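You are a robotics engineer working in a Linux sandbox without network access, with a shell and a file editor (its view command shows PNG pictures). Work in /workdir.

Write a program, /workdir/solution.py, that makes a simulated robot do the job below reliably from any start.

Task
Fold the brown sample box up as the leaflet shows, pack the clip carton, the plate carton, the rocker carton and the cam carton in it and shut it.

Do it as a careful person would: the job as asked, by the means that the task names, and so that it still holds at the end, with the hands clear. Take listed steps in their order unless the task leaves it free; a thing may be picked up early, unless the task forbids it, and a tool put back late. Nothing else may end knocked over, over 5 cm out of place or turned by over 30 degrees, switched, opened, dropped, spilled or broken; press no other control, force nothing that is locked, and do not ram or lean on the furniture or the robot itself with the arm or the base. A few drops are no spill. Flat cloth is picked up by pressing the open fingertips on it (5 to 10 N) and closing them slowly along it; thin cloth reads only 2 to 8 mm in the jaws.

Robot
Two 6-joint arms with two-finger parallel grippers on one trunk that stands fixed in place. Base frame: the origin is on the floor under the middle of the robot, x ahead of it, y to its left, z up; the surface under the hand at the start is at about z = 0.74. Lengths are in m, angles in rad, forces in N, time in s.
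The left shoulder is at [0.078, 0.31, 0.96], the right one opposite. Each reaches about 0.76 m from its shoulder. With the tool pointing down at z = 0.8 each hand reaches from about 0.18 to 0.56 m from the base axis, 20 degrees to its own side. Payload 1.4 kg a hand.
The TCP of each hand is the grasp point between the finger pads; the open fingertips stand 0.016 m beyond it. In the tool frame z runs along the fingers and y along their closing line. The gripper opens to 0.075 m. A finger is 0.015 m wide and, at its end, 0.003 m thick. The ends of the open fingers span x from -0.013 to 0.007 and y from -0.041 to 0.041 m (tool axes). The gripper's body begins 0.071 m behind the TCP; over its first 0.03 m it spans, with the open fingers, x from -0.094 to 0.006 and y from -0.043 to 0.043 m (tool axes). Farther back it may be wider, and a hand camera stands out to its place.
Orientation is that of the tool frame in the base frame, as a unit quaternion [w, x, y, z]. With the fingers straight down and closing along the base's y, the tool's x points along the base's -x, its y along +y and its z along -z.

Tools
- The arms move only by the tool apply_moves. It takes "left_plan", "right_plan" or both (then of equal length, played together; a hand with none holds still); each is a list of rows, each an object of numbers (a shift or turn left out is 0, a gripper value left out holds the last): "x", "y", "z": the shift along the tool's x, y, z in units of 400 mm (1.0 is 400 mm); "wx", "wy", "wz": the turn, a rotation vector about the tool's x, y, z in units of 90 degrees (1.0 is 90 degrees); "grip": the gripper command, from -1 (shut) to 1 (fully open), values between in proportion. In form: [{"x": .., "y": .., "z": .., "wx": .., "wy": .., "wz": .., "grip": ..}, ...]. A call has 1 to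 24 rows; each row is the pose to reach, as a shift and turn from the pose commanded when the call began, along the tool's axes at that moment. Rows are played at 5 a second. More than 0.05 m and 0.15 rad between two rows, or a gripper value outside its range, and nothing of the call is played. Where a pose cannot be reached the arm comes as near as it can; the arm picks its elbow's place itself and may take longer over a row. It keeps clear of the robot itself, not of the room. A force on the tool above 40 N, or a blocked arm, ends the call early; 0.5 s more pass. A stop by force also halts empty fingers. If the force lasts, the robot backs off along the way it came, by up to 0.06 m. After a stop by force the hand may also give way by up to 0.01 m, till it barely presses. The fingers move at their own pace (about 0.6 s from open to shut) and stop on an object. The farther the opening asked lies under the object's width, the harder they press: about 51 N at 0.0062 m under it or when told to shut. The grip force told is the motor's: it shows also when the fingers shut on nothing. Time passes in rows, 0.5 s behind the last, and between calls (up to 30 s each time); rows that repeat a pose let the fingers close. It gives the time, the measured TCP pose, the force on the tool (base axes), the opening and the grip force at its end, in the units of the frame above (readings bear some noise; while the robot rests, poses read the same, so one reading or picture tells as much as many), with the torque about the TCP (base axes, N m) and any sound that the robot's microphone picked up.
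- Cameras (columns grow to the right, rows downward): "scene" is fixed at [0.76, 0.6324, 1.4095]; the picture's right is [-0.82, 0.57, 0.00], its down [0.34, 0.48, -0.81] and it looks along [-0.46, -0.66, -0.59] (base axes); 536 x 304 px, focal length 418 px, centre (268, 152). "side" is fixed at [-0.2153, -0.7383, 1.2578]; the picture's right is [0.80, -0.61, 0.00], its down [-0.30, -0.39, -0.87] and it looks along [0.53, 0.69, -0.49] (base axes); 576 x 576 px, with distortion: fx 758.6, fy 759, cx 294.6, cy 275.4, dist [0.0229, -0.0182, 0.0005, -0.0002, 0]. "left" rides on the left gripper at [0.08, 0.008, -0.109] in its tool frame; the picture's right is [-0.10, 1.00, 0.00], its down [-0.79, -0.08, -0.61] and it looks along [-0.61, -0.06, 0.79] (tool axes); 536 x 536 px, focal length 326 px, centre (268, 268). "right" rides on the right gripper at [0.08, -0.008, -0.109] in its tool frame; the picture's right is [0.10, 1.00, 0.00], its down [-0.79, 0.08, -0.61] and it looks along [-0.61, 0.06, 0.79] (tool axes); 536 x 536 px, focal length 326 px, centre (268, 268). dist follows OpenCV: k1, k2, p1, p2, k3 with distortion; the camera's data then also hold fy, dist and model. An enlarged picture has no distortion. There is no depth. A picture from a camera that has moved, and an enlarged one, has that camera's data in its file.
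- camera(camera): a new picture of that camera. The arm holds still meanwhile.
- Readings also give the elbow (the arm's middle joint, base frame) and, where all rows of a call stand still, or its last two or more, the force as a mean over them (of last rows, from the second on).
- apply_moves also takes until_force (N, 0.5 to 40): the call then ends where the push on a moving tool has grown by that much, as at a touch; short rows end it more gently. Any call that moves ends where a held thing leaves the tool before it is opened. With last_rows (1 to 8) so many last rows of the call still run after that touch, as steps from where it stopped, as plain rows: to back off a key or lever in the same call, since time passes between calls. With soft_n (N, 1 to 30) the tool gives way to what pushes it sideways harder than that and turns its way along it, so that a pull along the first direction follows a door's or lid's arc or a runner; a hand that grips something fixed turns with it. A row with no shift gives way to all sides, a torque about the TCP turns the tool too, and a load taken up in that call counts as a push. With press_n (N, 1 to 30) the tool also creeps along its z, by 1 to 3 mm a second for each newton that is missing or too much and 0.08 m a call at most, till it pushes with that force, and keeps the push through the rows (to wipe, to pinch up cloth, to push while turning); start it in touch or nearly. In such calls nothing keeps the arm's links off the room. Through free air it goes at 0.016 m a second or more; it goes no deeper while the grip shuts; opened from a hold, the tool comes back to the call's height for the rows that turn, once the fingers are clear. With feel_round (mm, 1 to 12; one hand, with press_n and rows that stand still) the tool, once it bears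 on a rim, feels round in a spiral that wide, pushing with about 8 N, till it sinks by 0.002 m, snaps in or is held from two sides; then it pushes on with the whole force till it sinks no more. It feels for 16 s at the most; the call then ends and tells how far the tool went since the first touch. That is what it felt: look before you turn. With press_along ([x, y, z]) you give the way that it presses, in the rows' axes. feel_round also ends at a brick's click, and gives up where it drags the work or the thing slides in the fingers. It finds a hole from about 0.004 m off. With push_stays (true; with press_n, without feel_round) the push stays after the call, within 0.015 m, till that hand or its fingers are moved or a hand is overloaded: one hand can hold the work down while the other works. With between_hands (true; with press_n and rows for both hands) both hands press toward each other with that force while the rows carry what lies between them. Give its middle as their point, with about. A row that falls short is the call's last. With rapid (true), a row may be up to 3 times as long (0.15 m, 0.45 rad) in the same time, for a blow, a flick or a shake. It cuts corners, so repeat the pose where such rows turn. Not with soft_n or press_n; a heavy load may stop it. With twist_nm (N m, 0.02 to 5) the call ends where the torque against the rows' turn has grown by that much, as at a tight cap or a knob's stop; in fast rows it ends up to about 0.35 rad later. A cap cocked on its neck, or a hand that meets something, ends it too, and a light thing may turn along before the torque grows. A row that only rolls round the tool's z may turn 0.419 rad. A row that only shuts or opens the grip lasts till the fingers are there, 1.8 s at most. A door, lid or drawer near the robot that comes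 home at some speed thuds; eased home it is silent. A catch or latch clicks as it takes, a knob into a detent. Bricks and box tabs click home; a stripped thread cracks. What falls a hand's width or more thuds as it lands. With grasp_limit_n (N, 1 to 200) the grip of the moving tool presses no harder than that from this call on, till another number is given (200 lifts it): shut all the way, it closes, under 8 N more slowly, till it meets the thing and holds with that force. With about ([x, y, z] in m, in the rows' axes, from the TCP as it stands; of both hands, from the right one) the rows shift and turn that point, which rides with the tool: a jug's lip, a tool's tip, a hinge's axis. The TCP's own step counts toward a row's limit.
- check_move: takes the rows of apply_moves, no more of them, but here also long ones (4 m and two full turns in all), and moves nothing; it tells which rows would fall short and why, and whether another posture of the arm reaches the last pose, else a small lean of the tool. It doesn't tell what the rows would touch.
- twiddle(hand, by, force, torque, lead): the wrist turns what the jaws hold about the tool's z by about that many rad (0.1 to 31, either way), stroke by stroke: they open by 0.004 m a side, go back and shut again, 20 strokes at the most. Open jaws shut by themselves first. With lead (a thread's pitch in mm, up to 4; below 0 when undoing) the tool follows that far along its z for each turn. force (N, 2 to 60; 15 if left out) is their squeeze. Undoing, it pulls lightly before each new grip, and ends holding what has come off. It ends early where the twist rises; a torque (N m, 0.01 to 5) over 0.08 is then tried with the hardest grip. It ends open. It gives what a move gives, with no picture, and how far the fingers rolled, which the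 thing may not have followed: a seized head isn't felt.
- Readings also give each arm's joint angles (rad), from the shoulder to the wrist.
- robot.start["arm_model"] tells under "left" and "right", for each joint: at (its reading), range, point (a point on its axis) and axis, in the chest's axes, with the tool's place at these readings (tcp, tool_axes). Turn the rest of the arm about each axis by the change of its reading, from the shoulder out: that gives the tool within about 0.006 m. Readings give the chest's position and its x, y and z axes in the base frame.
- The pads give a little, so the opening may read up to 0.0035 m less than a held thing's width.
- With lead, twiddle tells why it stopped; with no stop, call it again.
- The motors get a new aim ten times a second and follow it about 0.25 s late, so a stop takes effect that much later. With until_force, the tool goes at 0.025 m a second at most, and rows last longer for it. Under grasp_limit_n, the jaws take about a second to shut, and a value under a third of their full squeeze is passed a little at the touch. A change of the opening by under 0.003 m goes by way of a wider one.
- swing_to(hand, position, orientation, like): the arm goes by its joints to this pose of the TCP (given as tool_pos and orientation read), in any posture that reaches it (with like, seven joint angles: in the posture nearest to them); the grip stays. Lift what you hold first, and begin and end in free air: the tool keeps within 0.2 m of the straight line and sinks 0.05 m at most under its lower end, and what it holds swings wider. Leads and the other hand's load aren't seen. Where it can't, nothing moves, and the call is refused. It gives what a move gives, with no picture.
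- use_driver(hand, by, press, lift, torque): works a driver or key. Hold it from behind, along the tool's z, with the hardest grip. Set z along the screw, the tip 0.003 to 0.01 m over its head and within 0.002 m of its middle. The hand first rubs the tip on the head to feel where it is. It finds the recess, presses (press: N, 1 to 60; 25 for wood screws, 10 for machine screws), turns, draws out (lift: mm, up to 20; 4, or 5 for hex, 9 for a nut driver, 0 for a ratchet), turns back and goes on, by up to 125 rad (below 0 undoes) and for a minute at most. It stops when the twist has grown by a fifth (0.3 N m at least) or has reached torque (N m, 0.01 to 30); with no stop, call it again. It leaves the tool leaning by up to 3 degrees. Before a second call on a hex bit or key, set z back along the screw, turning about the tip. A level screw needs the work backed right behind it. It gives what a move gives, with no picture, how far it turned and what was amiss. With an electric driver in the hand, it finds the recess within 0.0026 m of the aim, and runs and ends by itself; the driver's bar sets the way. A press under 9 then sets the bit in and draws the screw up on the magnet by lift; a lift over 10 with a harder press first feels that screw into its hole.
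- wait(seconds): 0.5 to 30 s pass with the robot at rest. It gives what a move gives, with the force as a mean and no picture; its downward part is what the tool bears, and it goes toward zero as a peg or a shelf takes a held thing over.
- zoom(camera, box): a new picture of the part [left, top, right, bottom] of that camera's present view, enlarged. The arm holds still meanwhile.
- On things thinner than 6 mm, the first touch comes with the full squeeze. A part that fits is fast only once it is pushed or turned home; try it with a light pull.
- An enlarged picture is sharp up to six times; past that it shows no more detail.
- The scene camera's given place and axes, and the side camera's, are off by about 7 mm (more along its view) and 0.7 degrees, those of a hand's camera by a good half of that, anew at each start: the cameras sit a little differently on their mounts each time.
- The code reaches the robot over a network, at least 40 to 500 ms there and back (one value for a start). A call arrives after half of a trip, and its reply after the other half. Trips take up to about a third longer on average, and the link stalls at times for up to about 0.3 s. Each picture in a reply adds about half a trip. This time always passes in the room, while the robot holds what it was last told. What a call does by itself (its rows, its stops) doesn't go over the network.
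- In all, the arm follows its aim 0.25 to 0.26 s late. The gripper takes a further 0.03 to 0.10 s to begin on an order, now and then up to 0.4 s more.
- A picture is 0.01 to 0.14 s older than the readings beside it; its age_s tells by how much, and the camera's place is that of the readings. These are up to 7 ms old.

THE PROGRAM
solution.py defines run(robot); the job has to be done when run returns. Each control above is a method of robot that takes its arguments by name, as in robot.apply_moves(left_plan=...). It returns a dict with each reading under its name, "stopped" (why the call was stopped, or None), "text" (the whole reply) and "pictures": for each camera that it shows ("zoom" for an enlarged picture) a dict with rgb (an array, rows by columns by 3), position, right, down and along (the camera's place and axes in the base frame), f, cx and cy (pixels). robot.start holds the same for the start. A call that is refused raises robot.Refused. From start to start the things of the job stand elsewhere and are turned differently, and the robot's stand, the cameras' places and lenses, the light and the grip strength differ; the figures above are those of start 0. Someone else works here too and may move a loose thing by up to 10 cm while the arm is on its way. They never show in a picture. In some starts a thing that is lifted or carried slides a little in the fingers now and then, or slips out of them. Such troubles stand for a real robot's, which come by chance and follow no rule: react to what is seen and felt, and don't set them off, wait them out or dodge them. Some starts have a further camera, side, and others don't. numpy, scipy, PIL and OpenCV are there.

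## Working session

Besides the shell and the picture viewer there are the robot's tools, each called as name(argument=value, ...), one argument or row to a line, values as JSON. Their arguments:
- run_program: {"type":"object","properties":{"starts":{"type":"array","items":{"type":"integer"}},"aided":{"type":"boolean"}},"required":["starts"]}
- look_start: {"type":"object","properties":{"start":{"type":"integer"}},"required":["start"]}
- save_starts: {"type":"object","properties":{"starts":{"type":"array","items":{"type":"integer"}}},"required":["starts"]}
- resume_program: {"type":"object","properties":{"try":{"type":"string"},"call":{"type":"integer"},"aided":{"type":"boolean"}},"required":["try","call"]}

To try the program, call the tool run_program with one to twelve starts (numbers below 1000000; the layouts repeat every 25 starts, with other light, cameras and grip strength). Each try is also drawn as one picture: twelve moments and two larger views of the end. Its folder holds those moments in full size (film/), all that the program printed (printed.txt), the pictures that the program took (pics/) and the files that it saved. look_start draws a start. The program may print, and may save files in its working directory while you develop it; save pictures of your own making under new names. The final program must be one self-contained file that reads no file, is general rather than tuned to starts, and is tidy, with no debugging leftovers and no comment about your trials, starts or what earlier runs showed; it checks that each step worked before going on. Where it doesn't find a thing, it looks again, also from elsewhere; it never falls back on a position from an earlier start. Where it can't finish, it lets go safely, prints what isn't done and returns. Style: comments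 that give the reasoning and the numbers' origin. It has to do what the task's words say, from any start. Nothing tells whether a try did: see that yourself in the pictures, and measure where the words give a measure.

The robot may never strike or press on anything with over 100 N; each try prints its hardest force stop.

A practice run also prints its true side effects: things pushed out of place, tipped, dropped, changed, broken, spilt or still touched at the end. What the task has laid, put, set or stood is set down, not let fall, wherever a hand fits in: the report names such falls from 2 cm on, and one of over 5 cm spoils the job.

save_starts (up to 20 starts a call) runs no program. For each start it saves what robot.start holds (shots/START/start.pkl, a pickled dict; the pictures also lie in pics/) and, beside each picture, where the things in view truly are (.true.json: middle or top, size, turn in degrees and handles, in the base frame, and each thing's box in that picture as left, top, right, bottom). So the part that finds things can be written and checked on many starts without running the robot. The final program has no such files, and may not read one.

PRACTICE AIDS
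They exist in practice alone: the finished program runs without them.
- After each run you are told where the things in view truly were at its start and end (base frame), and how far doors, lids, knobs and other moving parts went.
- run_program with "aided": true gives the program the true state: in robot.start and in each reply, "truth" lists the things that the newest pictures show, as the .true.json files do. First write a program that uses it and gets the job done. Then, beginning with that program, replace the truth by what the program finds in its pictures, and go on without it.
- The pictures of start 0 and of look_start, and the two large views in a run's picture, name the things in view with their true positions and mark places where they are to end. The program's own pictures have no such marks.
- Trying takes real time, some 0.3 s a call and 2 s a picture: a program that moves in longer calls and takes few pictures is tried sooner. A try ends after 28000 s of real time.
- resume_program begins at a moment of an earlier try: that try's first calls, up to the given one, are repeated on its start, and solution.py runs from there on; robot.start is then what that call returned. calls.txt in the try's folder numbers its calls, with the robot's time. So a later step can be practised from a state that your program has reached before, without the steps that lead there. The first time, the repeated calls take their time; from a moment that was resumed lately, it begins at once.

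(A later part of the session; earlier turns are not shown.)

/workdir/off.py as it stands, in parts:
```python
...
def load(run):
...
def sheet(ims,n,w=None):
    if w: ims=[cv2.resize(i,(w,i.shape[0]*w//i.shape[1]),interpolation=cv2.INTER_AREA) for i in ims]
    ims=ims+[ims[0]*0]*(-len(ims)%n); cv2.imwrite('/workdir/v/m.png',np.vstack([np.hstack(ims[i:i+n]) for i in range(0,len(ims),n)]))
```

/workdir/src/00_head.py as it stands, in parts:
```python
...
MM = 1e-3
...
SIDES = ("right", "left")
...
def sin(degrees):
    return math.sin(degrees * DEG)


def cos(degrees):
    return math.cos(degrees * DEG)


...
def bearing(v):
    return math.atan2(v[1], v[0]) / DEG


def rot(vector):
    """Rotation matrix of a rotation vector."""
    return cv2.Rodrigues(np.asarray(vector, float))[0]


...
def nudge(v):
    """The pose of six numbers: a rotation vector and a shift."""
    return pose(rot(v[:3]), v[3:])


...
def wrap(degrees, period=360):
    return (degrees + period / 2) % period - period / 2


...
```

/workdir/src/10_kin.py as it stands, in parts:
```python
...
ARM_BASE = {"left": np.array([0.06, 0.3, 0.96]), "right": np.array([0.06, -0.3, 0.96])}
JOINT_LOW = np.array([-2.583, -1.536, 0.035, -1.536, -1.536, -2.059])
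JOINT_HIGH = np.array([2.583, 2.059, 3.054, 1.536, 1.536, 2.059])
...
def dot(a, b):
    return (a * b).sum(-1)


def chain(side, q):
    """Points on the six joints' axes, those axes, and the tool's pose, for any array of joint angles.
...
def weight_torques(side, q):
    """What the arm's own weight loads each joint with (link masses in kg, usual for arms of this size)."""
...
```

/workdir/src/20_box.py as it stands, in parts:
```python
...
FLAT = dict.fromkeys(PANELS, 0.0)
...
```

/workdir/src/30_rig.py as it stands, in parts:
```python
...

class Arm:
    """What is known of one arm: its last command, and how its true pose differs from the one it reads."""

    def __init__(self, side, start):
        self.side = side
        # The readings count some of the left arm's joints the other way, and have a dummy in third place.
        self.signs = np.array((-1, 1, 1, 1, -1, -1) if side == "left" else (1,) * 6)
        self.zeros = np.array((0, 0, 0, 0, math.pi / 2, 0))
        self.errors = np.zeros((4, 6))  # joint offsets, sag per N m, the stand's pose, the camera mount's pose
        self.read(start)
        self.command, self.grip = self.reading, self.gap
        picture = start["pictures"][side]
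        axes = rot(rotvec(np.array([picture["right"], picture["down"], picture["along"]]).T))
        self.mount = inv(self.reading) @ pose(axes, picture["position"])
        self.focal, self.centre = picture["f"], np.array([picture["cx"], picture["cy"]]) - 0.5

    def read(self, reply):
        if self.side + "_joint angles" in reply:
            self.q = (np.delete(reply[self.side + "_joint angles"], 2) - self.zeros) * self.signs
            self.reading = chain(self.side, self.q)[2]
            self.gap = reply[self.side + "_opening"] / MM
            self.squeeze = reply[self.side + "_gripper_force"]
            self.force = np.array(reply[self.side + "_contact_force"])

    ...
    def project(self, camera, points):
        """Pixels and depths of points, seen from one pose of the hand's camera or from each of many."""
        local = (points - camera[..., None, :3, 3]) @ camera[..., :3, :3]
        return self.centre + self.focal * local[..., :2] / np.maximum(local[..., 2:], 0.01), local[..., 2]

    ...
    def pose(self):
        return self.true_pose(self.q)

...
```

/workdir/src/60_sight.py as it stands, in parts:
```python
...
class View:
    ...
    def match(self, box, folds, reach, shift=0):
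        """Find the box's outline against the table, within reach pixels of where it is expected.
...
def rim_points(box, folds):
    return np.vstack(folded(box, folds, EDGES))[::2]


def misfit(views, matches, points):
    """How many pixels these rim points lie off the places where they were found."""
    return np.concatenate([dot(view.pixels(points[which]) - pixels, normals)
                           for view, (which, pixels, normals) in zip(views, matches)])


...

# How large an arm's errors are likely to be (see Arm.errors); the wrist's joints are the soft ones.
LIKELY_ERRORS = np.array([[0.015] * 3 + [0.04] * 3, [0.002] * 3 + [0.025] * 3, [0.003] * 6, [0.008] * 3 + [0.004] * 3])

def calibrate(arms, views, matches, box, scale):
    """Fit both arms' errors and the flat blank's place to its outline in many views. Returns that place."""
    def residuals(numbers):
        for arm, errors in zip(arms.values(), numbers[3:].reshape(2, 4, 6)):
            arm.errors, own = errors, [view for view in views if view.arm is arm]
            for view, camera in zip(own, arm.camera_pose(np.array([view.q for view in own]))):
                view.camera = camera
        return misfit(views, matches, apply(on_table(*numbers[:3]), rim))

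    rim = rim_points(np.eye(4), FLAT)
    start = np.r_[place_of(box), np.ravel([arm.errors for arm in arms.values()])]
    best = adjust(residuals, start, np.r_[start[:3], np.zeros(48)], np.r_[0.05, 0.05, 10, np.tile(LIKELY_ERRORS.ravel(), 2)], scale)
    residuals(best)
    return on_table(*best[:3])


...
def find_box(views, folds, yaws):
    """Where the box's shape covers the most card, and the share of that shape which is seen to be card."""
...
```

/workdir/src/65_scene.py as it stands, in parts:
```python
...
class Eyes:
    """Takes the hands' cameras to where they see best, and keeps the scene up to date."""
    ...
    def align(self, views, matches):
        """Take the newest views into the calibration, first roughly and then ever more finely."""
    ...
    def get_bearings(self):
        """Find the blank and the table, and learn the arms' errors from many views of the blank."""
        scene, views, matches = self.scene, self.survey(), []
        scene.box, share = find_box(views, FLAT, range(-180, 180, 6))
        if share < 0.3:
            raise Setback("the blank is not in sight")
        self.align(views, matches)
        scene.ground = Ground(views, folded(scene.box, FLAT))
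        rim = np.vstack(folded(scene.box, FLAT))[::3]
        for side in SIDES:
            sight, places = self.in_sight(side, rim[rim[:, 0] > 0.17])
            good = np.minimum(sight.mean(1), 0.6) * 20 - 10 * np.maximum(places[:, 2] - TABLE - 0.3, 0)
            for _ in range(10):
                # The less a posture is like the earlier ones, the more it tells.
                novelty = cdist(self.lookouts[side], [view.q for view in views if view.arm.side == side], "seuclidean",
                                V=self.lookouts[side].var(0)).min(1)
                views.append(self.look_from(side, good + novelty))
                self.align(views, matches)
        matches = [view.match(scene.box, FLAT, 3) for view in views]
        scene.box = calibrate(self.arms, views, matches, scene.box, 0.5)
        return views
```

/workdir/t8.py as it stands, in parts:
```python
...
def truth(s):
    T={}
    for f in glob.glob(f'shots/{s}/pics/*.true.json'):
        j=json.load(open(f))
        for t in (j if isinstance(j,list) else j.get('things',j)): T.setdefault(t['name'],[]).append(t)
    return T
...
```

```bash
cd /workdir && for f in exp/dev.py exp/s1.py exp/aid11.py exp/e10.py exp/e11.py exp/e12.py exp/e13.py exp/e14.py off.py t14.py t15.py mont.py last.sh; do echo "#### $f"; cat $f; done
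```

```text
#### exp/dev.py
import pickle,time
TXT=open('texts.txt','w'); LOG=open('log.txt','w')
np.set_printoptions(precision=3,suppress=True,linewidth=200)
def log(*a):
    print(' '.join(map(str,a)).replace("'",'').replace('right ','R').replace('left ','L').replace('np.float64',''),file=LOG); LOG.flush()
TRUTH={}; SHOTS=[]; NOW=[0]
_call=Rig.call
def take(r):
    NOW[0]=r.get('time',NOW[0])
    for t in r.get('truth',[]): TRUTH[t['name'].replace('brown sample box','').strip()]=dict(t,t=NOW[0])
def call(self,name,**a):
    r=_call(self,name,**a); take(r)
    print(name,r['text'],file=TXT,flush=True)
    for l in r['text'].split('\n'):
        if not l.startswith(('left_','right_','time','chest','taken','left joints','right joints','stops so')) and 'times; it has' not in l: log('  NOTE',l[:200])
    if r.get('pictures'): SHOTS.append(dict(cam=a['camera'],pic=r['pictures'].get(a['camera']) or r['pictures']['zoom'],zoom=name=='zoom',r={k:v for k,v in r.items() if k!='pictures'},read={h:(x.reading,x.gap) for h,x in self.arms.items()},truth=dict(TRUTH),t=NOW[0]))
    return r
Rig.call=call
def angles(): return {k:v['now'] for k,v in TRUTH.items() if 'now' in v and v['t']==NOW[0]}
def true_box():
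    b=TRUTH['']; return on_table(*b['centre'][:2],b['yaw']-180)
SEEN={}
def changes():
    d={k:round(v) for k,v in angles().items() if abs(v-SEEN.get(k,0))>1.5}; SEEN.update(d); return d
FIXED={}
def zoom(job,cam,at=(0,0,30),size=0.35):
    if cam not in FIXED: FIXED[cam]=job.rig.call('camera',camera=cam)['pictures'][cam]
    c=FIXED[cam]; p=apply(job.scene.box,np.array(at)*MM)
    d=np.array([c['right'],c['down'],c['along']])@(p-c['position']); u,v=c['cx']+c['f']*d[0]/d[2],c['cy']+c['f']*d[1]/d[2]
    H,W=c['rgb'].shape[:2]; b=min(H/2,c['f']*size/2/d[2]); a=b*W/H
    u=np.clip(u,a,W-a); v=np.clip(v,b,H-b)
    job.rig.call('zoom',camera=cam,box=[int(u-a),int(v-b),int(u+a),int(v+b)])
FILM={}
def trace(self,step,way,phase):
    arm=self.arms[way.side]; k=way.phases[phase][-1]; Bi=inv(self.scene.box)
    if phase in FILM: zoom(self,*FILM[phase])
    b=TRUTH.get(''); box='' if b is None or b['t']!=NOW[0] else f"box {(apply(Bi,b['centre'])/MM).round()} {wrap(b['yaw']-180-bearing(self.scene.box[:,0])):.0f} {b['tilt']}"
    if phase not in QUIET: log(f'   {phase}: err',((apply(Bi@arm.pose,k.at)-apply(k.T,k.at))/MM).round(),f'gap {arm.gap:.0f}/{k.gap:.0f} sq {arm.squeeze:.0f} F',(Bi[:3,:3]@arm.force).round(),box,changes())
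QUIET={'near','press','grip','open','down'}
Job.trace=trace
def describe(w):
    if w is None: return ''
    R=keys_of(w)[1].T[:3,:3]; return f'{w.side} cam {bearing(R[:,0]):.0f} lean {math.acos(-R[2,2]*.99999)/DEG:.0f}>{bearing(-R[:,2]):.0f} x{keys_of(w)[1].T[0,3]/MM:.0f}'
_perform=Job.perform
def perform(self,step,plan):
    log(f'{NOW[0]:.0f}s {type(step).__name__} {step.name} room {plan.room/MM:.0f}',describe(plan.way),'|',*map(describe,plan.helps)); return _perform(self,step,plan)
Job.perform=perform
def why(job,step,box=None,n=5):
    P=job.planner; box=job.scene.box if box is None else box; rows=[]
    for w in step.ways:
        o=outline_of(w); ks=[k for _,k in o]; r,c=P.key_room(w.side,box,ks); i=r.argmin()
        q=job.arms[w.side].aim(box,ks); jr=ROOM_PER_RAD*joint_room(q)
        d=(box_distance(apply(inv(box),c[:,BEHIND_FINGERS]),step.folds)-RADII[BEHIND_FINGERS]).min()
        rows.append((min(r[i],d),f'{describe(w)}: {o[i][0]} {r[i]/MM:.0f} joint {jr.min()/MM:.0f} box {d/MM:.0f} q{q[i].round(1)}'))
    for r in sorted(rows,reverse=True)[:n]: log(' why',r[1])
    for h in step.helps: log(' why helps',[len(P.rate(h.ways,s,box,box,h.folds,False)) for s in SIDES])
    p=P.plan(step,box); log(' why best',round(p.room/MM),describe(p.way),*map(describe,p.helps))
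#### exp/s1.py
def run(robot):
    take(robot.start); job=Job(robot); eyes=Eyes(job); t=time.time()
    try:
        views=eyes.get_bearings()
        m=[v.match(job.scene.box,FLAT,3) for v in views]
        log('box',place_of(job.scene.box),'n',[len(x[0]) for x in m],'res',[round(float(np.median(abs(misfit([v],[x],rim_points(job.scene.box,FLAT))))),1) if len(x[0]) else 0 for v,x in zip(views,m)],time.time()-t)
    except Setback as e: log('SETBACK',e)
    finally: pickle.dump(dict(start=robot.start,shots=SHOTS),open('shots.pkl','wb'))
#### exp/aid11.py
CAL={}
CAL['right']=np.array([[-0.00667, 0.00341, 0.00741, -0.03146, -0.0174, -0.00304], [0.00431, 0.00395, -0.0009, 0.00081, -0.00256, 1e-05], [-0.0, 0.00093, 0.00176, 0.01045, 0.02442, 0.01477], [-0.00533, -0.02322, -0.00143, 0.0182, -0.00344, -0.00181]])
CAL['left']=np.array([[-0.00205, 0.00605, -0.00735, -0.0382, 0.00592, 0.00877], [0.00263, -0.00604, 0.00625, 0.00097, 0.00325, -0.00866], [-0.0, 0.00048, 0.00011, 0.00603, 0.00978, 0.03429], [0.00192, -0.01548, -0.00291, 0.00386, 0.00479, -0.00152]])

class Scene:
    def __init__(s): s.box=on_table(.35,-.13,0); s.folds=dict(FLAT); s.foot=np.array([0.53,0,TABLE]); s.n=X
    def leaflet_distance(s,p): return np.maximum.reduce([(p-s.foot)@(-s.n*cos(35)+Z*sin(35)),p[...,2]-1.01,p[...,1]+0.05])
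def tlook(job):
    zoom(job,'side',(0,-90,30),0.55); a=angles()
    if len(a)<14: zoom(job,'scene',(0,-40,30),0.4); a.update(angles())
    job.scene.box=true_box(); job.scene.folds.update(a); log('  look',job.scene.box[:2,3],round(bearing(job.scene.box[:,0])),len(a),changes())
def do(job,step):
    t=time.time(); plan=job.planner.plan(step,job.scene.box)
    if plan.room<0.0: why(job,step); raise Setback('no plan for '+step.name)
    try: job.perform(step,plan)
    except Setback as e: log('SETBACK',NOW[0],str(e)[:60]); job.let_go()
    tlook(job)
def run(robot):
    take(robot.start); job=Job(robot)
    for h in SIDES: job.arms[h].errors=CAL[h][[0,2,3,1]]
    try: tlook(job); main(job)
    except Setback as e: log('SETBACK',e)
    finally: pickle.dump(SHOTS,open('shots.pkl','wb'))
#### exp/e10.py
def main(job):
    f=job.scene.folds
    QUIET.update(['hop','sweep'])
    for n in ('left side',):
        for i in range(4):
            if f[n]<86:
                s=Pinch(dict(f),n,98); do(job,s)
                if s.passes: break
    for n in ('left back ear','right back ear','left front ear','right front ear'): do(job,Ear(dict(f),n))
    for i in range(5):
        g=dict(f); g['inner wall']+=g['wall top']; s=Pinch(g,'inner wall',70); do(job,s)
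        if s.folding: break
    QUIET.clear()
    for p in ('raise','over','tuck','close','push','shut','leave'): FILM[p]=('side',(0,76,40),0.25)
    do(job,Raise(dict(f)))
    do(job,Roll(dict(f)))
#### exp/e11.py
def main(job):
    f=job.scene.folds
    QUIET.clear()
    for p in ('shut','held','open','leave'): FILM[p]=('scene',(0,76,40),0.3)
    do(job,Roll(dict(f)))
#### exp/e12.py
def main(job):
    f=job.scene.folds; f.update({n:90 for n in PANELS if n not in('lid','base','back wall')}); f['lid flap']=62
    QUIET.clear()
    for p in ('hook','flap','enter','home','leave'): FILM[p]=('scene',(0,0,50),0.2)
    do(job,Shut(dict(f)))
    job.rig.call('wait',seconds=30); tlook(job)
#### exp/e13.py
def main(job):
    f=job.scene.folds; f.update({n:90 for n in PANELS if 'lid' not in n and n not in('base','back wall')})
    job.swing('left',job.planner.rests('left')[5]); rig=job.rig; arm=job.arms['right']; B=job.scene.box
    for R,spot in ((jaw_axes(X,1,25,0),(30,-200)),(jaw_axes(-X,-1,30,0),(-30,-200)),(jaw_axes(-Y,-1,30,0),(-40,-210)),(facing(180,0),(60,-200))):
        k=key(R,lowest_corner(R,4),(*spot,CARD),4)
        try:
            job.approach('right',B,raised(k,50)); rig.go('right',B,[k])
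            q0=arm.aim(B,[k])[0]; at=apply(chain('right',q0)[2],k.at)
            for F in range(10,37,2):
                w=wind_up('right',q0,-F*Z,at); T=chain('right',q0+w)[2]
                try: rig.play('right',[(T,4)]*6,10)
                finally: last=(F,np.array(apart(T,arm.reading)),w,arm.force)
                good=last
        except Setback as e: log(e)
        log('good',*good); log('last',*last)
        try: rig.go('right',B,[raised(k,50)])
        except Setback as e: log(e)
#### exp/e14.py
def main(job):
    f=job.scene.folds; f.update({n:90 for n in PANELS if n not in('lid','base','back wall')}); f['lid flap']=62
    do(job,LiftLid(dict(f)))
    C={'cam':(.393,.101,-72),'rocker':(.296,.133,-175),'clip':(.424,.205,-6),'plate':(.568,.138,155)}
    QUIET.update(['leave','lift','lower'])
    for (n,c),t in zip(C.items(),((-30,-32),(30,-32),(30,22),(-30,22))):
        T=inv(job.scene.box)@on_table(*c); do(job,Carry(dict(f),n,(*T[:3,3]/MM,bearing(T[:,0])),(*t,3,0)))
    QUIET.clear()
    for p in ('wings','hook','flap','home','leave'): FILM[p]=('scene',(0,0,50),0.2)
    do(job,Shut(dict(f)))
    job.rig.call('wait',seconds=30); tlook(job)
#### off.py
"""offline harness: rebuild views of a run"""
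import os
os.environ['OMP_NUM_THREADS']='1'; os.environ['OPENBLAS_NUM_THREADS']='1'
import sys,glob,pickle,time
for f in sorted(glob.glob('/workdir/src/*.py')): exec(compile(open(f).read(),f,'exec'))
np.set_printoptions(precision=3,suppress=True,linewidth=200)
def load(run):
    d=sorted(glob.glob(f'/workdir/runs/{run}*'))[-1]; D=pickle.load(open(d+'/shots.pkl','rb'))
    class R: start=D['start']
    job=Job(R); views=[]
    for s in D['shots']:
        if s['cam'] not in SIDES or s['zoom']: continue
        for h,a in job.arms.items(): a.reading,a.gap=s['read'][h]; a.q=joints_for(h,a.reading)
        v=View(job.arms[s['cam']],job.arms[OTHER[s['cam']]],s['pic']); v.rgb=s['pic']['rgb']; v.truth=s['truth']; v.t=s['t']; v.shot=s; views.append(v)
    return job,views,D
def draw(v,solids,pts=None,text=''):
    im=(v.rgb[...,::-1]*(0.5+0.5*v.free[...,None])).astype(np.uint8)[:400].copy()
    for c in solids: cv2.polylines(im,[(v.pixels(c[len(c)//2:])*16).astype(np.int32)],True,(0,255,255),1,cv2.LINE_AA,4)
    if pts is not None:
        for p in pts: cv2.circle(im,tuple(p.round().astype(int).tolist()),1,(0,0,255),-1)
    cv2.putText(im,text,(3,392),0,.7,(255,255,255),2); return im
def sheet(ims,n,w=None):
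    if w: ims=[cv2.resize(i,(w,i.shape[0]*w//i.shape[1]),interpolation=cv2.INTER_AREA) for i in ims]
    ims=ims+[ims[0]*0]*(-len(ims)%n); cv2.imwrite('/workdir/v/m.png',np.vstack([np.hstack(ims[i:i+n]) for i in range(0,len(ims),n)]))
#### t14.py
from off import *
job,views,D=load(sys.argv[1]); eyes=Eyes(job); sc=job.scene; t=time.time()
sc.box,share=find_box(views[:6],FLAT,range(-180,180,6)); print(place_of(sc.box),share,time.time()-t); M=[]
for n in range(6,len(views)+1):
    eyes.align(views[:n],M); print(n,place_of(sc.box),end=';')
print(time.time()-t)
for a in job.arms.values(): print(a.errors/LIKELY_ERRORS)
sheet([draw(v,folded(sc.box,FLAT),m[1],str(i)) for i,(v,m) in enumerate(zip(views,M))][:20],5,330)
#### t15.py
from off import *
# per-view camera poses against the true blank, for studying the arm's error model
out=[]
for run in sys.argv[1:]:
    job,views,D=load(run); eyes=Eyes(job); sc=job.scene; t=time.time()
    sc.box,share=find_box(views[:6],FLAT,range(-180,180,6)); M=[]
    for n in range(6,27): eyes.align(views[:n],M)
    T=views[-1].truth; names=[n for n in PANELS if n in T]
    A=np.array([(PANELS[n].outline.min(0)+PANELS[n].outline.max(0))/2*MM for n in names]); Bp=np.array([T[n]['centre'][:2] for n in names]); b=T['']
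    use=[i for i,n in enumerate(names) if 'ear' not in n and 'wing' not in n and 'inner' not in n]
    x=optimize.least_squares(lambda x:np.r_[(apply(on_table(*x),np.c_[A,A[:,0]*0])[:,:2]-Bp)[use].ravel(),x[:2]-b['centre'][:2]],[*b['centre'][:2],b['yaw']-180]).x; B=on_table(*x)
    print(run,round(share,2),((place_of(sc.box)-place_of(B))*(1000,1000,1)).round(1),round(time.time()-t)); rim=rim_points(B,FLAT); rows=[]
    for v in views[:26]:
        v.camera=B@inv(sc.box)@v.camera
        for reach in (5,3):
            m=v.match(B,FLAT,reach); C=v.camera
            if len(m[0])<20: break
            def res(x): v.camera=C@nudge(x); return misfit([v],[m],rim)
            r=res(adjust(res,np.zeros(6),np.zeros(6),np.full(6,0.02),0.3))
        else: rows.append((v.arm.side,v.q,v.arm.mount,rim[m[0]],m[1],m[2],np.median(abs(r))))
    pickle.dump(rows,open(f'v/cal_{run}.pkl','wb'))
#### mont.py
import sys,glob,cv2,numpy as np,os
d=sorted(glob.glob('runs/'+(sys.argv[1] if len(sys.argv)>1 and sys.argv[1]!='-' else '')+'*'),key=lambda s:int(s[5:].split('_')[0]))[-1]
pat=sys.argv[2] if len(sys.argv)>2 else ''
fs=[f for f in sorted(glob.glob(d+'/pics/*'+pat.replace('sq','zoom')+'.png')) if '/000_' not in f]
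if pat=='sq': fs=[f for f in fs if (lambda s:abs(s[0]-s[1])<20)(cv2.imread(f).shape)]
fs=(eval('fs['+sys.argv[3]+']') if ':' in sys.argv[3] else [fs[int(i)] for i in sys.argv[3].split(',')]) if len(sys.argv)>3 else fs[-8:]
w=int(sys.argv[4]) if len(sys.argv)>4 else 330; n=min(len(fs),1340//w)
ims=[]
for f in fs:
    im=cv2.imread(f); im=cv2.resize(im,(w,im.shape[0]*w//im.shape[1]),interpolation=cv2.INTER_AREA); cv2.putText(im,os.path.basename(f)[:-4],(3,14),0,.5,(0,255,255),1); ims.append(im)
h=max(i.shape[0] for i in ims); ims=[np.pad(i,((0,h-i.shape[0]),(0,0),(0,0))) for i in ims]; ims+=[ims[0]*0]*(-len(ims)%n)
cv2.imwrite('v/m.png',np.vstack([np.hstack(ims[i:i+n]) for i in range(0,len(ims),n)])); print(d,len(fs))
#### last.sh
#!/bin/bash
ls -d /workdir/runs/* | sort -t/ -k4 -n | tail -${1:-1}
```

```bash
cd /workdir && sed -i 's/range(-180,180,6)/range(-110,60,6)/' t14.py t15.py && (python3 t15.py 054_start4 054_start5 054_start6 054_start9 053_start22 & python3 t15.py 054_start12 054_start16 054_start18 054_start21; wait)
```

```text
054_start12 0.8 [-6.7 -0.8  0.3] 18
054_start16 0.64 [ 1.6 -2.4 -0. ] 18
054_start18 0.46 [ 1.2  2.5 -0.9] 18
054_start21 0.74 [ 5.2 10.7  1.4] 18
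054_start4 0.77 [ 2.2 -3.4 -0.4] 16
054_start5 0.79 [ 3.3 -2.1  0.2] 17
054_start6 0.71 [10.3  5.3  0.6] 19
054_start9 0.78 [-0.2  9.5  1.1] 17
053_start22 0.62 [-17.6   0.1  -1. ] 16
```

View /workdir/v/top.png

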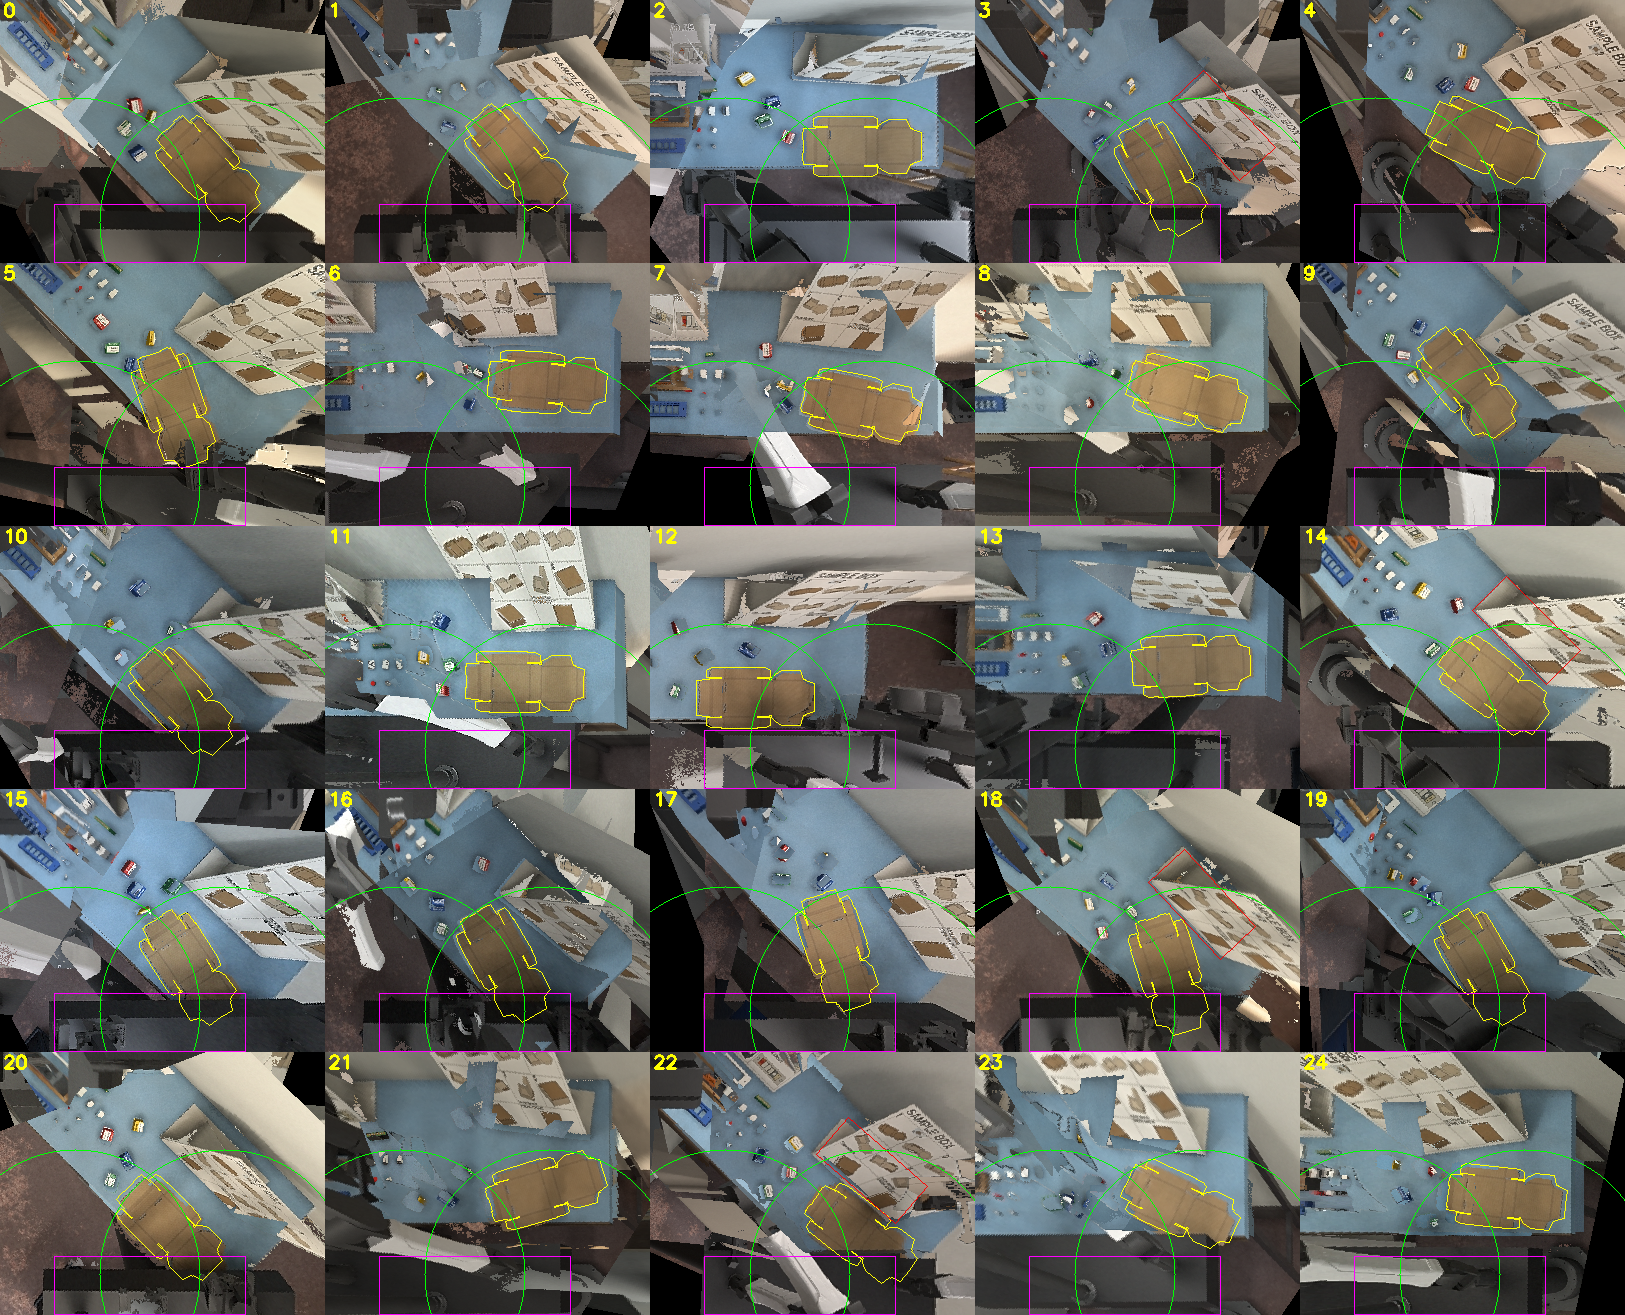

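```bash
cd /workdir && cat > t16.py <<'EOF'
from off import *
runs=sorted(glob.glob('v/cal_*.pkl'))
F={}
def data(f):
    rows=pickle.load(open(f,'rb')); run=f[6:-4]
    if run not in F:
        D=pickle.load(open(glob.glob(f'runs/{run}')[0]+'/shots.pkl','rb')); F[run]={h:(D['start']['pictures'][h]['f'],np.array([D['start']['pictures'][h]['cx'],D['start']['pictures'][h]['cy']])-.5) for h in SIDES}
    return {h:([r for r in rows if r[0]==h and r[6]<0.5],F[run][h]) for h in SIDES}
PRI=dict(off=[.02]*3+[.05]*3,sag=[.003]*3+[.04]*3,stand=[.01]*6,mount=[.012]*3+[.006]*3,back=[.01]*6,gain=[.01]*6,f=[.01],sin=[.01]*6,cos=[.01]*6,tcp=[.003]*3,k1=[.02])
def model(h,q,P):
    tau=weight_torques(h,q)
    qq=q+P.get('off',0)+P.get('sag',0)*tau+P.get('back',0)*np.tanh(tau/W)+P.get('gain',0)*(q-(JOINT_LOW+JOINT_HIGH)/2)+P.get('sin',0)*np.sin(q)+P.get('cos',0)*np.cos(q)
    S=pose(p=ARM_BASE[h])@nudge(P.get('stand',np.zeros(6)))@pose(p=-ARM_BASE[h])
    return S@chain(h,qq)[2]
W=0.05
def fit(h,rows,fc,names):
    sp=np.concatenate([PRI[n] for n in names]); q=np.array([r[1] for r in rows])
    def un(x):
        P={};i=0
        for n in names: k=len(PRI[n]); P[n]=x[i:i+k]*sp[i:i+k]; i+=k
        return P
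    def res(x):
        P=un(x); C=model(h,q,P)@rows[0][2]@nudge(P.get('mount',np.zeros(6))); o=[]
        for c,r in zip(C,rows):
            l=(r[3][::2]-c[:3,3])@c[:3,:3]; u=l[:,:2]/l[:,2:]; u=u*(1+P.get('k1',[0])[0]*(u**2).sum(1,keepdims=True)); p=fc[1]+fc[0]*(1+P.get('f',[0])[0])*u; o.append(dot(p-r[4][::2],r[5][::2]))
        return np.r_[np.concatenate(o),x*0.7]
    s=optimize.least_squares(res,np.zeros(len(sp)),loss='soft_l1',f_scale=1,max_nfev=25); r=s.fun[:-len(sp)]
    return un(s.x),np.median(abs(r))
if __name__=='__main__':
  V=[a.split(',') for a in sys.argv[1:]]
  print([' '.join(v) for v in V])
  for f in runs:
    for h,(rows,fc) in data(f).items():
        print(f[10:-4],h[0],len(rows),'floor %.2f'%np.median([r[6] for r in rows]),' '.join('%.2f'%fit(h,rows,fc,v)[1] for v in V))
EOF
time python3 t16.py off,mount off,sag,mount off,sag,mount,stand off,sag,mount,back off,sag,mount,gain off,sag,mount,sin,cos off,sag,mount,f,k1 off,sag,mount,stand,back,gain
```

```text
['off mount', 'off sag mount', 'off sag mount stand', 'off sag mount back', 'off sag mount gain', 'off sag mount sin cos', 'off sag mount f k1', 'off sag mount stand back gain']Traceback (most recent call last):
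  File "/workdir/t16.py", line 33, in <module>
    for h,(rows,fc) in data(f).items():
                       ~~~~^^^
  File "/workdir/t16.py", line 7, in data
    D=pickle.load(open(glob.glob(f'runs/{run}')[0]+'/shots.pkl','rb')); F[run]={h:(D['start']['pictures'][h]['f'],np.array([D['start']['pictures'][h]['cx'],D['start']['pictures'][h]['cy']])-.5) for h in SIDES}
                       ~~~~~~~~~~~~~~~~~~~~~~~~^^^
IndexError: list index out of range

real	0m0.907s
user	0m0.788s
sys	0m0.101s
```

```bash
cd /workdir && sed -i "s|glob.glob(f'runs/{run}')\[0\]|glob.glob(f'runs/{run}*')[0]|" t16.py && ls runs | tail -9 && time python3 t16.py off,mount off,sag,mount off,sag,mount,stand off,sag,mount,back off,sag,mount,gain off,sag,mount,sin,cos off,sag,mount,f,k1 off,sag,mount,stand,back,gain
```

```text
053_start22
054_start12
054_start16
054_start18
054_start21
054_start4
054_start5
054_start6
054_start9
['off mount', 'off sag mount', 'off sag mount stand', 'off sag mount back', 'off sag mount gain', 'off sag mount sin cos', 'off sag mount f k1', 'off sag mount stand back gain']
 r 13 floor 0.11 3.02 1.42 0.47 1.25 1.40 1.24 1.54 0.38
 l 13 floor 0.11 0.84 0.53 0.38 0.55 0.41 0.34 0.54 0.34
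start22 r 13 floor 0.11 3.04 1.41 0.47 1.24 1.41 1.23 1.52 0.37
start22 l 13 floor 0.11 0.86 0.54 0.38 0.58 0.42 0.35 0.55 0.34
start12 r 12 floor 0.10 0.78 0.49 0.56 0.49 0.46 0.43 0.49 0.38
start12 l 12 floor 0.12 1.41 0.80 0.33 0.84 0.61 0.52 0.86 0.27
start16 r 12 floor 0.09 0.66 0.61 0.34 0.58 0.36 0.30 0.56 0.26
start16 l 13 floor 0.11 0.75 0.54 0.29 0.54 0.41 0.34 0.53 0.26
start18 r 13 floor 0.12 1.19 0.91 0.47 0.69 0.94 0.57 0.83 0.43
start18 l 13 floor 0.07 0.80 0.65 0.39 0.63 0.56 0.43 0.59 0.28
start21 r 11 floor 0.13 1.05 1.01 0.42 0.96 0.69 0.57 0.89 0.35
start21 l 13 floor 0.15 0.80 0.59 0.48 0.60 0.60 0.50 0.59 0.43
start4 r 13 floor 0.12 0.82 0.72 0.44 0.57 0.47 0.41 0.72 0.31
start4 l 13 floor 0.10 0.99 0.82 0.29 0.81 0.80 0.75 0.80 0.29
start5 r 12 floor 0.16 0.71 0.51 0.36 0.48 0.44 0.43 0.47 0.30
start5 l 12 floor 0.12 0.85 0.63 0.41 0.64 0.34 0.31 0.60 0.26
start6 r 12 floor 0.12 1.55 0.92 0.36 0.75 0.69 0.66 0.84 0.30
start6 l 13 floor 0.13 1.02 0.87 0.50 0.85 0.58 0.54 0.81 0.42
start9 r 11 floor 0.11 0.72 0.70 0.51 0.69 0.34 0.33 0.68 0.29
start9 l 12 floor 0.12 1.02 0.85 0.46 0.88 0.96 0.71 0.83 0.43
real	0m56.286s
user	0m55.939s
sys	0m0.304s
```

```bash
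cd /workdir && ls v/cal_* && rm -f v/cal_053.pkl && cat > t17.py <<'EOF'
from t16 import *
names=sys.argv[1].split(','); A=[]
PRI['stand']=[.02]*6
for f in runs:
    for h,(rows,fc) in data(f).items():
        P,r=fit(h,rows,fc,names); A.append(np.concatenate([P[n] for n in names]))
        print(f[15:-4].rjust(2),h[0],'%.2f'%r,' | '.join(' '.join('%3.0f'%(v*1000) for v in P[n]) for n in names))
A=np.array(A)*1000; print(A.mean(0).round(1)); print(A.std(0).round(1))
EOF
python3 t17.py off,sag,stand,mount
```

```text
v/cal_053.pkl
v/cal_053_start22.pkl
v/cal_054_start12.pkl
v/cal_054_start16.pkl
v/cal_054_start18.pkl
v/cal_054_start21.pkl
v/cal_054_start4.pkl
v/cal_054_start5.pkl
v/cal_054_start6.pkl
v/cal_054_start9.pkl
22 r 0.46  -4  -1   8  87 -35  -1 |   0   1  -1   5  -1  10 |   7 -12  -4  21  -4  -9 |  -4   2   1   1   1  -2
22 l 0.38  -3 -23  25  14  -9  16 |  -0   2  -1  11  30  76 |  -3 -15  -3   5  -3  -5 |  -6   4   3   2  -0  -3
12 r 0.56   1   3 -30  34  17 -34 |  -0   1   3  12  -1 -122 |   0 -15   1   3   4  -7 |  -3  -1  -6   4   2   5
12 l 0.33   1   7  10  24  -3 -19 |  -0   0  -2  12  14  93 |  -1 -22   1   4   0  -3 |  -7  -1  -2   0   3  11
16 r 0.35   1  11  15 -27 -10 -31 |  -0   1  -1  13  22 -61 |   3 -22   1  -3  -1   1 |   2   1  -1  -0  -1   3
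16 l 0.29   4  -7   7 -13  28   9 |  -0   1  -0  13  13   2 | -11 -13   4  -3   5  -6 |   5   5   4   0  -3   8
18 r 0.47   2  22  -7 -11 -12  32 |   0  -1   3  18  55 -113 |   6 -24   2  -1  -6   5 |  10   4   5   1  -1   6
18 l 0.39  -0  24 -30 -30 -43  72 |  -0   1   1  10  27  89 | -17 -17  -0 -12  -4  -2 |  -3  -2   1   2   1  11
21 r 0.42  -1   4   2 -60  -3  11 |  -0  -0   3   5  11 127 |  -1 -17  -1 -13  -1   0 | -14  -2  -2   2  -6   0
21 l 0.49   9  -9  23  59  44  49 |   0   1  -2  -5  13 130 |   7 -11   9  13  -5  -5 |   5   2   3   3   2  -8
 4 r 0.44   4  14  -4  -4  17 -75 |   0   1  -0  10   9  57 |   2 -18   4  -2   4  -3 | -13   3   1  -3   0   2
 4 l 0.29   1   3  15 -21  -3  48 |   0   1  -2   3  -2  62 |   6 -23   1  -6  -3  -6 |   1   7  10  -2  -1  -8
 5 r 0.36  -5  38 -16  -7 -29 -10 |  -0  -0   0   9   8  20 |   9 -20  -5  -5  -3   1 |   0   2   1   1   0   6
 5 l 0.41   0  -3 -26  12  23 -63 |  -0   1   3   9  15  -3 | -13 -10   0  -2   9 -11 |   8  -1  -7   4   3   1
 6 r 0.37  -8  -5  -7 -41 -51 -38 |  -0   1   2   5  14 -23 | -11 -23  -8 -13  -1  -5 |   1  13   8  -2  -5  -5
 6 l 0.50   2  -7   6 -19  15  34 |   0   1   0   7  35 -12 |   2 -25   2  -5   0  -6 |   5   3   4   2  -1   8
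 9 r 0.51   0  29  -6 -19  16 -24 |  -0  -0  -0   8   1 -60 |  -3 -16   0  -8   1   4 |  -4   4  -1   4  -3   7
 9 l 0.46  -7  13 -14  31 -56  25 |  -0   0   2   5  17   8 |  -3 -31  -7   5  -3  -8 |  -1   2   3  -0   0   5
[ -0.1   6.3  -1.7   0.5  -5.2   0.2   0.    0.6   0.4   8.3  15.5  15.6  -1.1 -18.6  -0.1  -1.2  -0.6  -3.7  -0.9   2.4   1.2   1.1  -0.5   2.6]
[ 3.9 14.8 16.5 35.3 27.8 39.   0.   0.6  1.7  4.9 14.  72.3  7.3  5.4  3.9  8.6  3.8  4.3  6.4  3.6  4.2  2.   2.5  5.8]
```

```bash
cd /workdir && cat > t18.py <<'EOF'
import t16
from t16 import *
PRI.update(poff=PRI['off'],psag=PRI['sag'],shift=[.02]*3,frac=[1.]*2,turn=[.02]*3,pback=[.01]*6)
def model(h,q,P):
    tau=weight_torques(h,q); off=P.get('off',0); sag=P.get('sag',0)*tau+P.get('back',0)*np.tanh(tau/0.05)
    T=chain(h,q+off+sag)[2]
    if 'poff' in P: T[:,:3,3]=chain(h,q+P['poff']+P.get('psag',0)*tau+P.get('pback',0)*np.tanh(tau/0.05))[2][:,:3,3]
    if 'frac' in P: T[:,:3,3]=chain(h,q+(off+sag)*np.repeat(P['frac'],3))[2][:,:3,3]
    T[:,:3,3]+=P.get('shift',0)
    T[:,:3,:3]=rot(P.get('turn',np.zeros(3)))@T[:,:3,:3]
    S=pose(p=ARM_BASE[h])@nudge(P.get('stand',np.zeros(6)))@pose(p=-ARM_BASE[h])
    return S@T
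t16.model=model
if __name__=='__main__':
  for a in sys.argv[1:]:
    names=a.rstrip('!').split(','); A=[]; rs=[]
    for f in runs:
        for h,(rows,fc) in data(f).items():
            P,r=fit(h,rows,fc,names); A.append(np.concatenate([P[n] for n in names])); rs.append(r)
            if a[-1]=='!': print(f[15:-4].rjust(2),h[0],'%.2f'%r,' | '.join(' '.join('%3.0f'%(v*1000) for v in P[n]) for n in names))
    A=np.array(A)*1000; print(a,np.mean(rs).round(3),np.max(rs).round(2)); print(' ',A.mean(0).round(1)); print(' ',A.std(0).round(1))
EOF
python3 t18.py off,sag,shift,mount off,sag,frac,mount 'off,sag,poff,psag,mount!' off,sag,frac,mount,stand
```

```text
off,sag,shift,mount 0.541 0.84
  [-0.7 -6.9  3.8  1.7 -5.6  0.4 -0.   0.8 -0.2  6.2 -2.8 28.9  2.6 -0.7 -2.2 -3.7  2.   1.   1.1  0.1  0.4]
  [ 8.9 14.8 19.9 35.9 28.1 41.3  0.   0.7  2.3  5.9 15.9 90.1  8.9  4.   4.2  6.7  3.7  4.8  2.2  2.7  6.2]
off,sag,frac,mount 0.66 1.0
  [  -0.7   19.7  -12.5   -2.4   -6.5   -9.4    0.     0.2   -1.3    8.    -5.2   80.   947.8 1787.7   -4.8   -5.     8.8    3.    -0.6    0.9]
  [  11.9   55.1   42.4   35.9   28.2   68.5    0.     1.5    4.7    5.9   20.3  121.2 1678.5 2435.1    8.2   35.2   41.3   11.3    2.2    7.4]
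22 r 0.96 -31  10  10 112 -29 -16 |  -0  -2  -8  15 -34 118 | -66 122  20 114 -71 -64 |   0 -10 -19  37 -213  53 | -10  -4  -6   5  -6   3
22 l 0.40   2   2   2  14  -3  21 |   0   1   1  -7  43   4 |  -3   2  -5  -9 -39 622 |   0   1  -0  49 -38  13 |   0  -1   4 -21  -3  -6
12 r 0.53   0   1   1   7   9 -37 |  -0   1   0  18  39 -148 | -11  12 -47  18  26  18 |   0  -0   5  21 -97 1062 |   4  -2  -5   2  -1  12
12 l 0.76   7   6   6  44 -14  -9 |  -0   2  -7   9  51  64 |   3  21  96  -1  16  38 |  -0  -4 -19  36 -342  20 | -10 -15 -15   6   5   8
16 r 0.30  -1  -2  -2 -11  -7 -35 |   0   1  -2  17 -19  46 |   3  12  19  -3  -9 -407 |   0  -0  -4   6  16 -489 |  -3   5  -2  14  -2  -0
16 l 0.50  14  -6  -6 -45  29  12 |   0   1   9  -4  10 -18 |   7  -3  34  -1  22  29 |  -0   1  -7  25  28  14 |   2   5   5  -1  -2   5
18 r 0.86  -4   0   0   2 -14  28 |  -0  -0  -1   5  32 -120 | -26  10   1   6 -26 -784 |   0  -1   0  11 -66 1506 |  11   7   4  32  -5  -5
18 l 0.56 -21  -1  -1  -8 -49  59 |  -0   2  -6   7 -13 209 |  -9 -18 -24 -63 -10 390 |   0   1   5  19  49  18 | -14 -10  -1 -10  -5   9
21 r 0.68  -6  -6  -6 -39  -4   8 |  -0  -1   2   4  -1 428 |   5 -50   4 -76   7  21 |  -0   5  10 -19  48  -8 | -21  -4  -4   3  -4 -10
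21 l 0.56  27  10  10  99  46  57 |   0  -1  -7  -9  36 163 |  23  49 -72  44  11 392 |  -0  -1   7  13 -162 855 |   8  -1   5 -11   1  -6
 4 r 0.55  13  -2  -2 -10  19 -73 |   0  -0   2   7  -7  27 |  13   3  27   1   7  -6 |  -0   1  -6  12 -23 -162 | -16   2  -0  -6  -2   2
 4 l 0.51  -4   2   2  10 -19  47 |   0   1  -6   0 -17  19 |   5 -11   7 -35  37 639 |   0   2   0  22  18 -12 |  -3   3  11 -25  -7 -12
 5 r 0.36 -11  -1  -1  -7 -31 -11 |  -0  -1   2   6 -25  24 | -12   3  -0   1 -25   5 |   0   1  -1  -8  -4 -65 |  -3  -0  -2   1   2   2
 5 l 0.44  10  -5  -5 -36  23 -57 |  -0   2   6  11   0  72 |   3 -67 -26  -9  10  10 |   0   5   9  35 160 -575 |   5  -2  -6   2  -0   1
 6 r 0.64 -23  -5  -5 -37 -50 -52 |   0   0  -1   5 -37 -17 | -19  63  63  -5 -54 299 |  -0  -2 -13 -16 -72 719 |  -6   7   6 -15   1 -23
 6 l 0.59  15   6   6  47  14  44 |  -0   1 -17  25  17  96 |  -0 -35 -84 -13  17 333 |   0   2  18  -1  78 114 |   4  -0   6  -9  -2   8
 9 r 0.45   6   4   4  28  20 -23 |   0   0  -7   2 -36  74 |   3 -28 -20 -48   5  48 |   0   2   9   2  51 143 |  -9   5   3  -1  -3   3
 9 l 0.70  -6  10  10 101 -64  34 |  -0   2 -24  41  -4  10 | -10 -79 -287   1 -42 581 |   0   3  58 -52 158  43 |  -7   1   7 -24 -14  12
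off,sag,poff,psag,mount! 0.575 0.96
  [ -0.7   1.3   1.3  14.9  -6.8  -0.1  -0.    0.5  -3.6   8.4   1.9  58.4  -5.    0.3 -16.3  -4.2  -6.5 120.2   0.    0.4   2.8  10.7 -22.8 180.5  -3.8  -0.2   0.6  -3.1  -2.5   0.3]
  [ 14.4   5.3   5.3  47.3  29.3  39.6   0.    1.1   7.6  11.7  27.8 122.7  18.6  45.7  78.1  40.   29.3 347.    0.    3.2  16.6  23.7 121.5 510.7   8.4   5.6   6.1  13.6   4.    8.8]
off,sag,frac,mount,stand 0.384 0.57
  [  1.5   1.    7.   -2.4  -5.6  -0.3   0.    0.7  -0.2   7.4  10.   24.5 -24.7 944.   -1.5   2.1   1.2   1.1  -0.1   1.9  -2.  -16.1  -1.9  -0.6  -0.1  -4.7]
  [  10.4   21.8   24.6   35.3   28.6   37.8    0.     0.9    3.8    6.    15.6   68.1 1867.4  403.4    6.8    4.8    5.2    2.2    2.6    5.8    8.2    6.7   10.7    8.6    4.1    3.8]
```

```bash
cd /workdir && python3 - <<'EOF'
import re
s=open('src/60_sight.py').read()
a=s.index("# How large an arm's errors"); b=s.index("def calibrate")
s=s[:a]+s[b:]
s=s.replace("np.r_[start[:3], np.zeros(48)], np.r_[0.05, 0.05, 10, np.tile(LIKELY_ERRORS.ravel(), 2)], scale)","np.r_[start[:3], np.tile(USUAL_ERRORS.ravel(), 2)],\n                  np.r_[0.05, 0.05, 10, np.tile(ERROR_SPREAD.ravel(), 2)], scale)")
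open('src/60_sight.py','w').write(s)
s=open('src/30_rig.py').read()
s=s.replace('''class Arm:
''','''# An arm's errors, in rad and m. Rows: the joints' offsets, their sag per N m of load, the pose of the arm's stand,
# and that of the camera's mount. This type of arm leans back by a degree, and its wrist's joints are the soft ones.
USUAL_ERRORS = np.array([[0] * 6, [0, 0.6, 0.4, 8, 15, 15], [0, -18, 0, 0, 0, -4], [0] * 6]) / 1000
ERROR_SPREAD = np.array([[6, 16, 16, 36, 30, 40], [1, 1, 2, 5, 15, 70], [8, 6, 4, 9, 4, 4], [7, 6, 6, 3, 3, 6]]) / 1000


class Arm:
''').replace("self.errors = np.zeros((4, 6))  # joint offsets, sag per N m, the stand's pose, the camera mount's pose","self.errors = USUAL_ERRORS")
open('src/30_rig.py','w').write(s)
EOF
sed -i 's/range(-180, 180, 6))/range(-110, 70, 6))/' src/65_scene.py
cat > t19.py <<'EOF'
from off import *
ims=[]; CAL={}
for run in sys.argv[2:]:
    job,views,D=load(run); eyes=Eyes(job); sc=job.scene
    sc.box,share=find_box(views[:6],FLAT,range(-110,70,6)); M=[]
    for n in range(6,27): eyes.align(views[:n],M)
    M=[v.match(sc.box,FLAT,3) for v in views[:26]]; sc.box=calibrate(job.arms,views[:26],M,sc.box,0.5)
    b=views[-1].truth['']
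    print(run,((sc.box[:2,3]-b['centre'][:2])/MM).round(1),wrap(bearing(sc.box[:,0])-b['yaw']+180),np.median(abs(misfit(views[:26],M,rim_points(sc.box,FLAT)))))
    pickle.dump(({h:a.errors for h,a in job.arms.items()},sc.box),open(f'v/err_{run}.pkl','wb'))
    for h,a in job.arms.items():
        v=max([v for v in views if v.arm is a],key=lambda v:v.light[200:225,255:280].mean()); C=a.mount@nudge(a.errors[3]); g=v.shot['read'][h][1]
        p=a.project(C,np.array([(7,s*g/2,16) for s in (-1,1)])*MM)[0]; c=p.mean(0)
        im=cv2.warpAffine(v.rgb[...,::-1],np.array([[5,0,100-5*c[0]],[0,5,60-5*c[1]]]),(200,160),flags=cv2.INTER_CUBIC).copy()
        for x in p: cv2.circle(im,tuple(((x-c)*5+(100,60)).round().astype(int).tolist()),2,(0,0,255),-1)
        ims.append(im)
pickle.dump(ims,open(f'v/ims{sys.argv[1]}.pkl','wb'))
EOF
(python3 t19.py 0 054_start4 054_start5 054_start6 054_start9 053_start22 & python3 t19.py 1 054_start12 054_start16 054_start18 054_start21; wait); python3 -c "
from off import *
sheet(sum([pickle.load(open(f'v/ims{i}.pkl','rb')) for i in (0,1)],[]),6)"
```

```text
054_start12 [-2.5 -1.5] -0.5346135570996466 0.3650625759013718
054_start16 [ 3.  -3.5] -0.10554107071823182 0.2568464352724196
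054_start18 [5.1 4.9] -0.24381076674347923 0.3521176349336459
054_start21 [-0.4  1.1] -0.39332085770206504 0.41023294007629185
054_start4 [ 4. -3.] -0.6330050332428812 0.32729384603719053
054_start5 [ 4.6 -1.2] 0.5712201556512184 0.32091154993821236
054_start6 [10.5  3.2] 0.03600691982254034 0.3702238301111787
054_start9 [1.5 4.8] 0.25006153739957426 0.3809838199673
053_start22 [-12.1   4. ] 0.6608083447998752 0.3399126406658449
```

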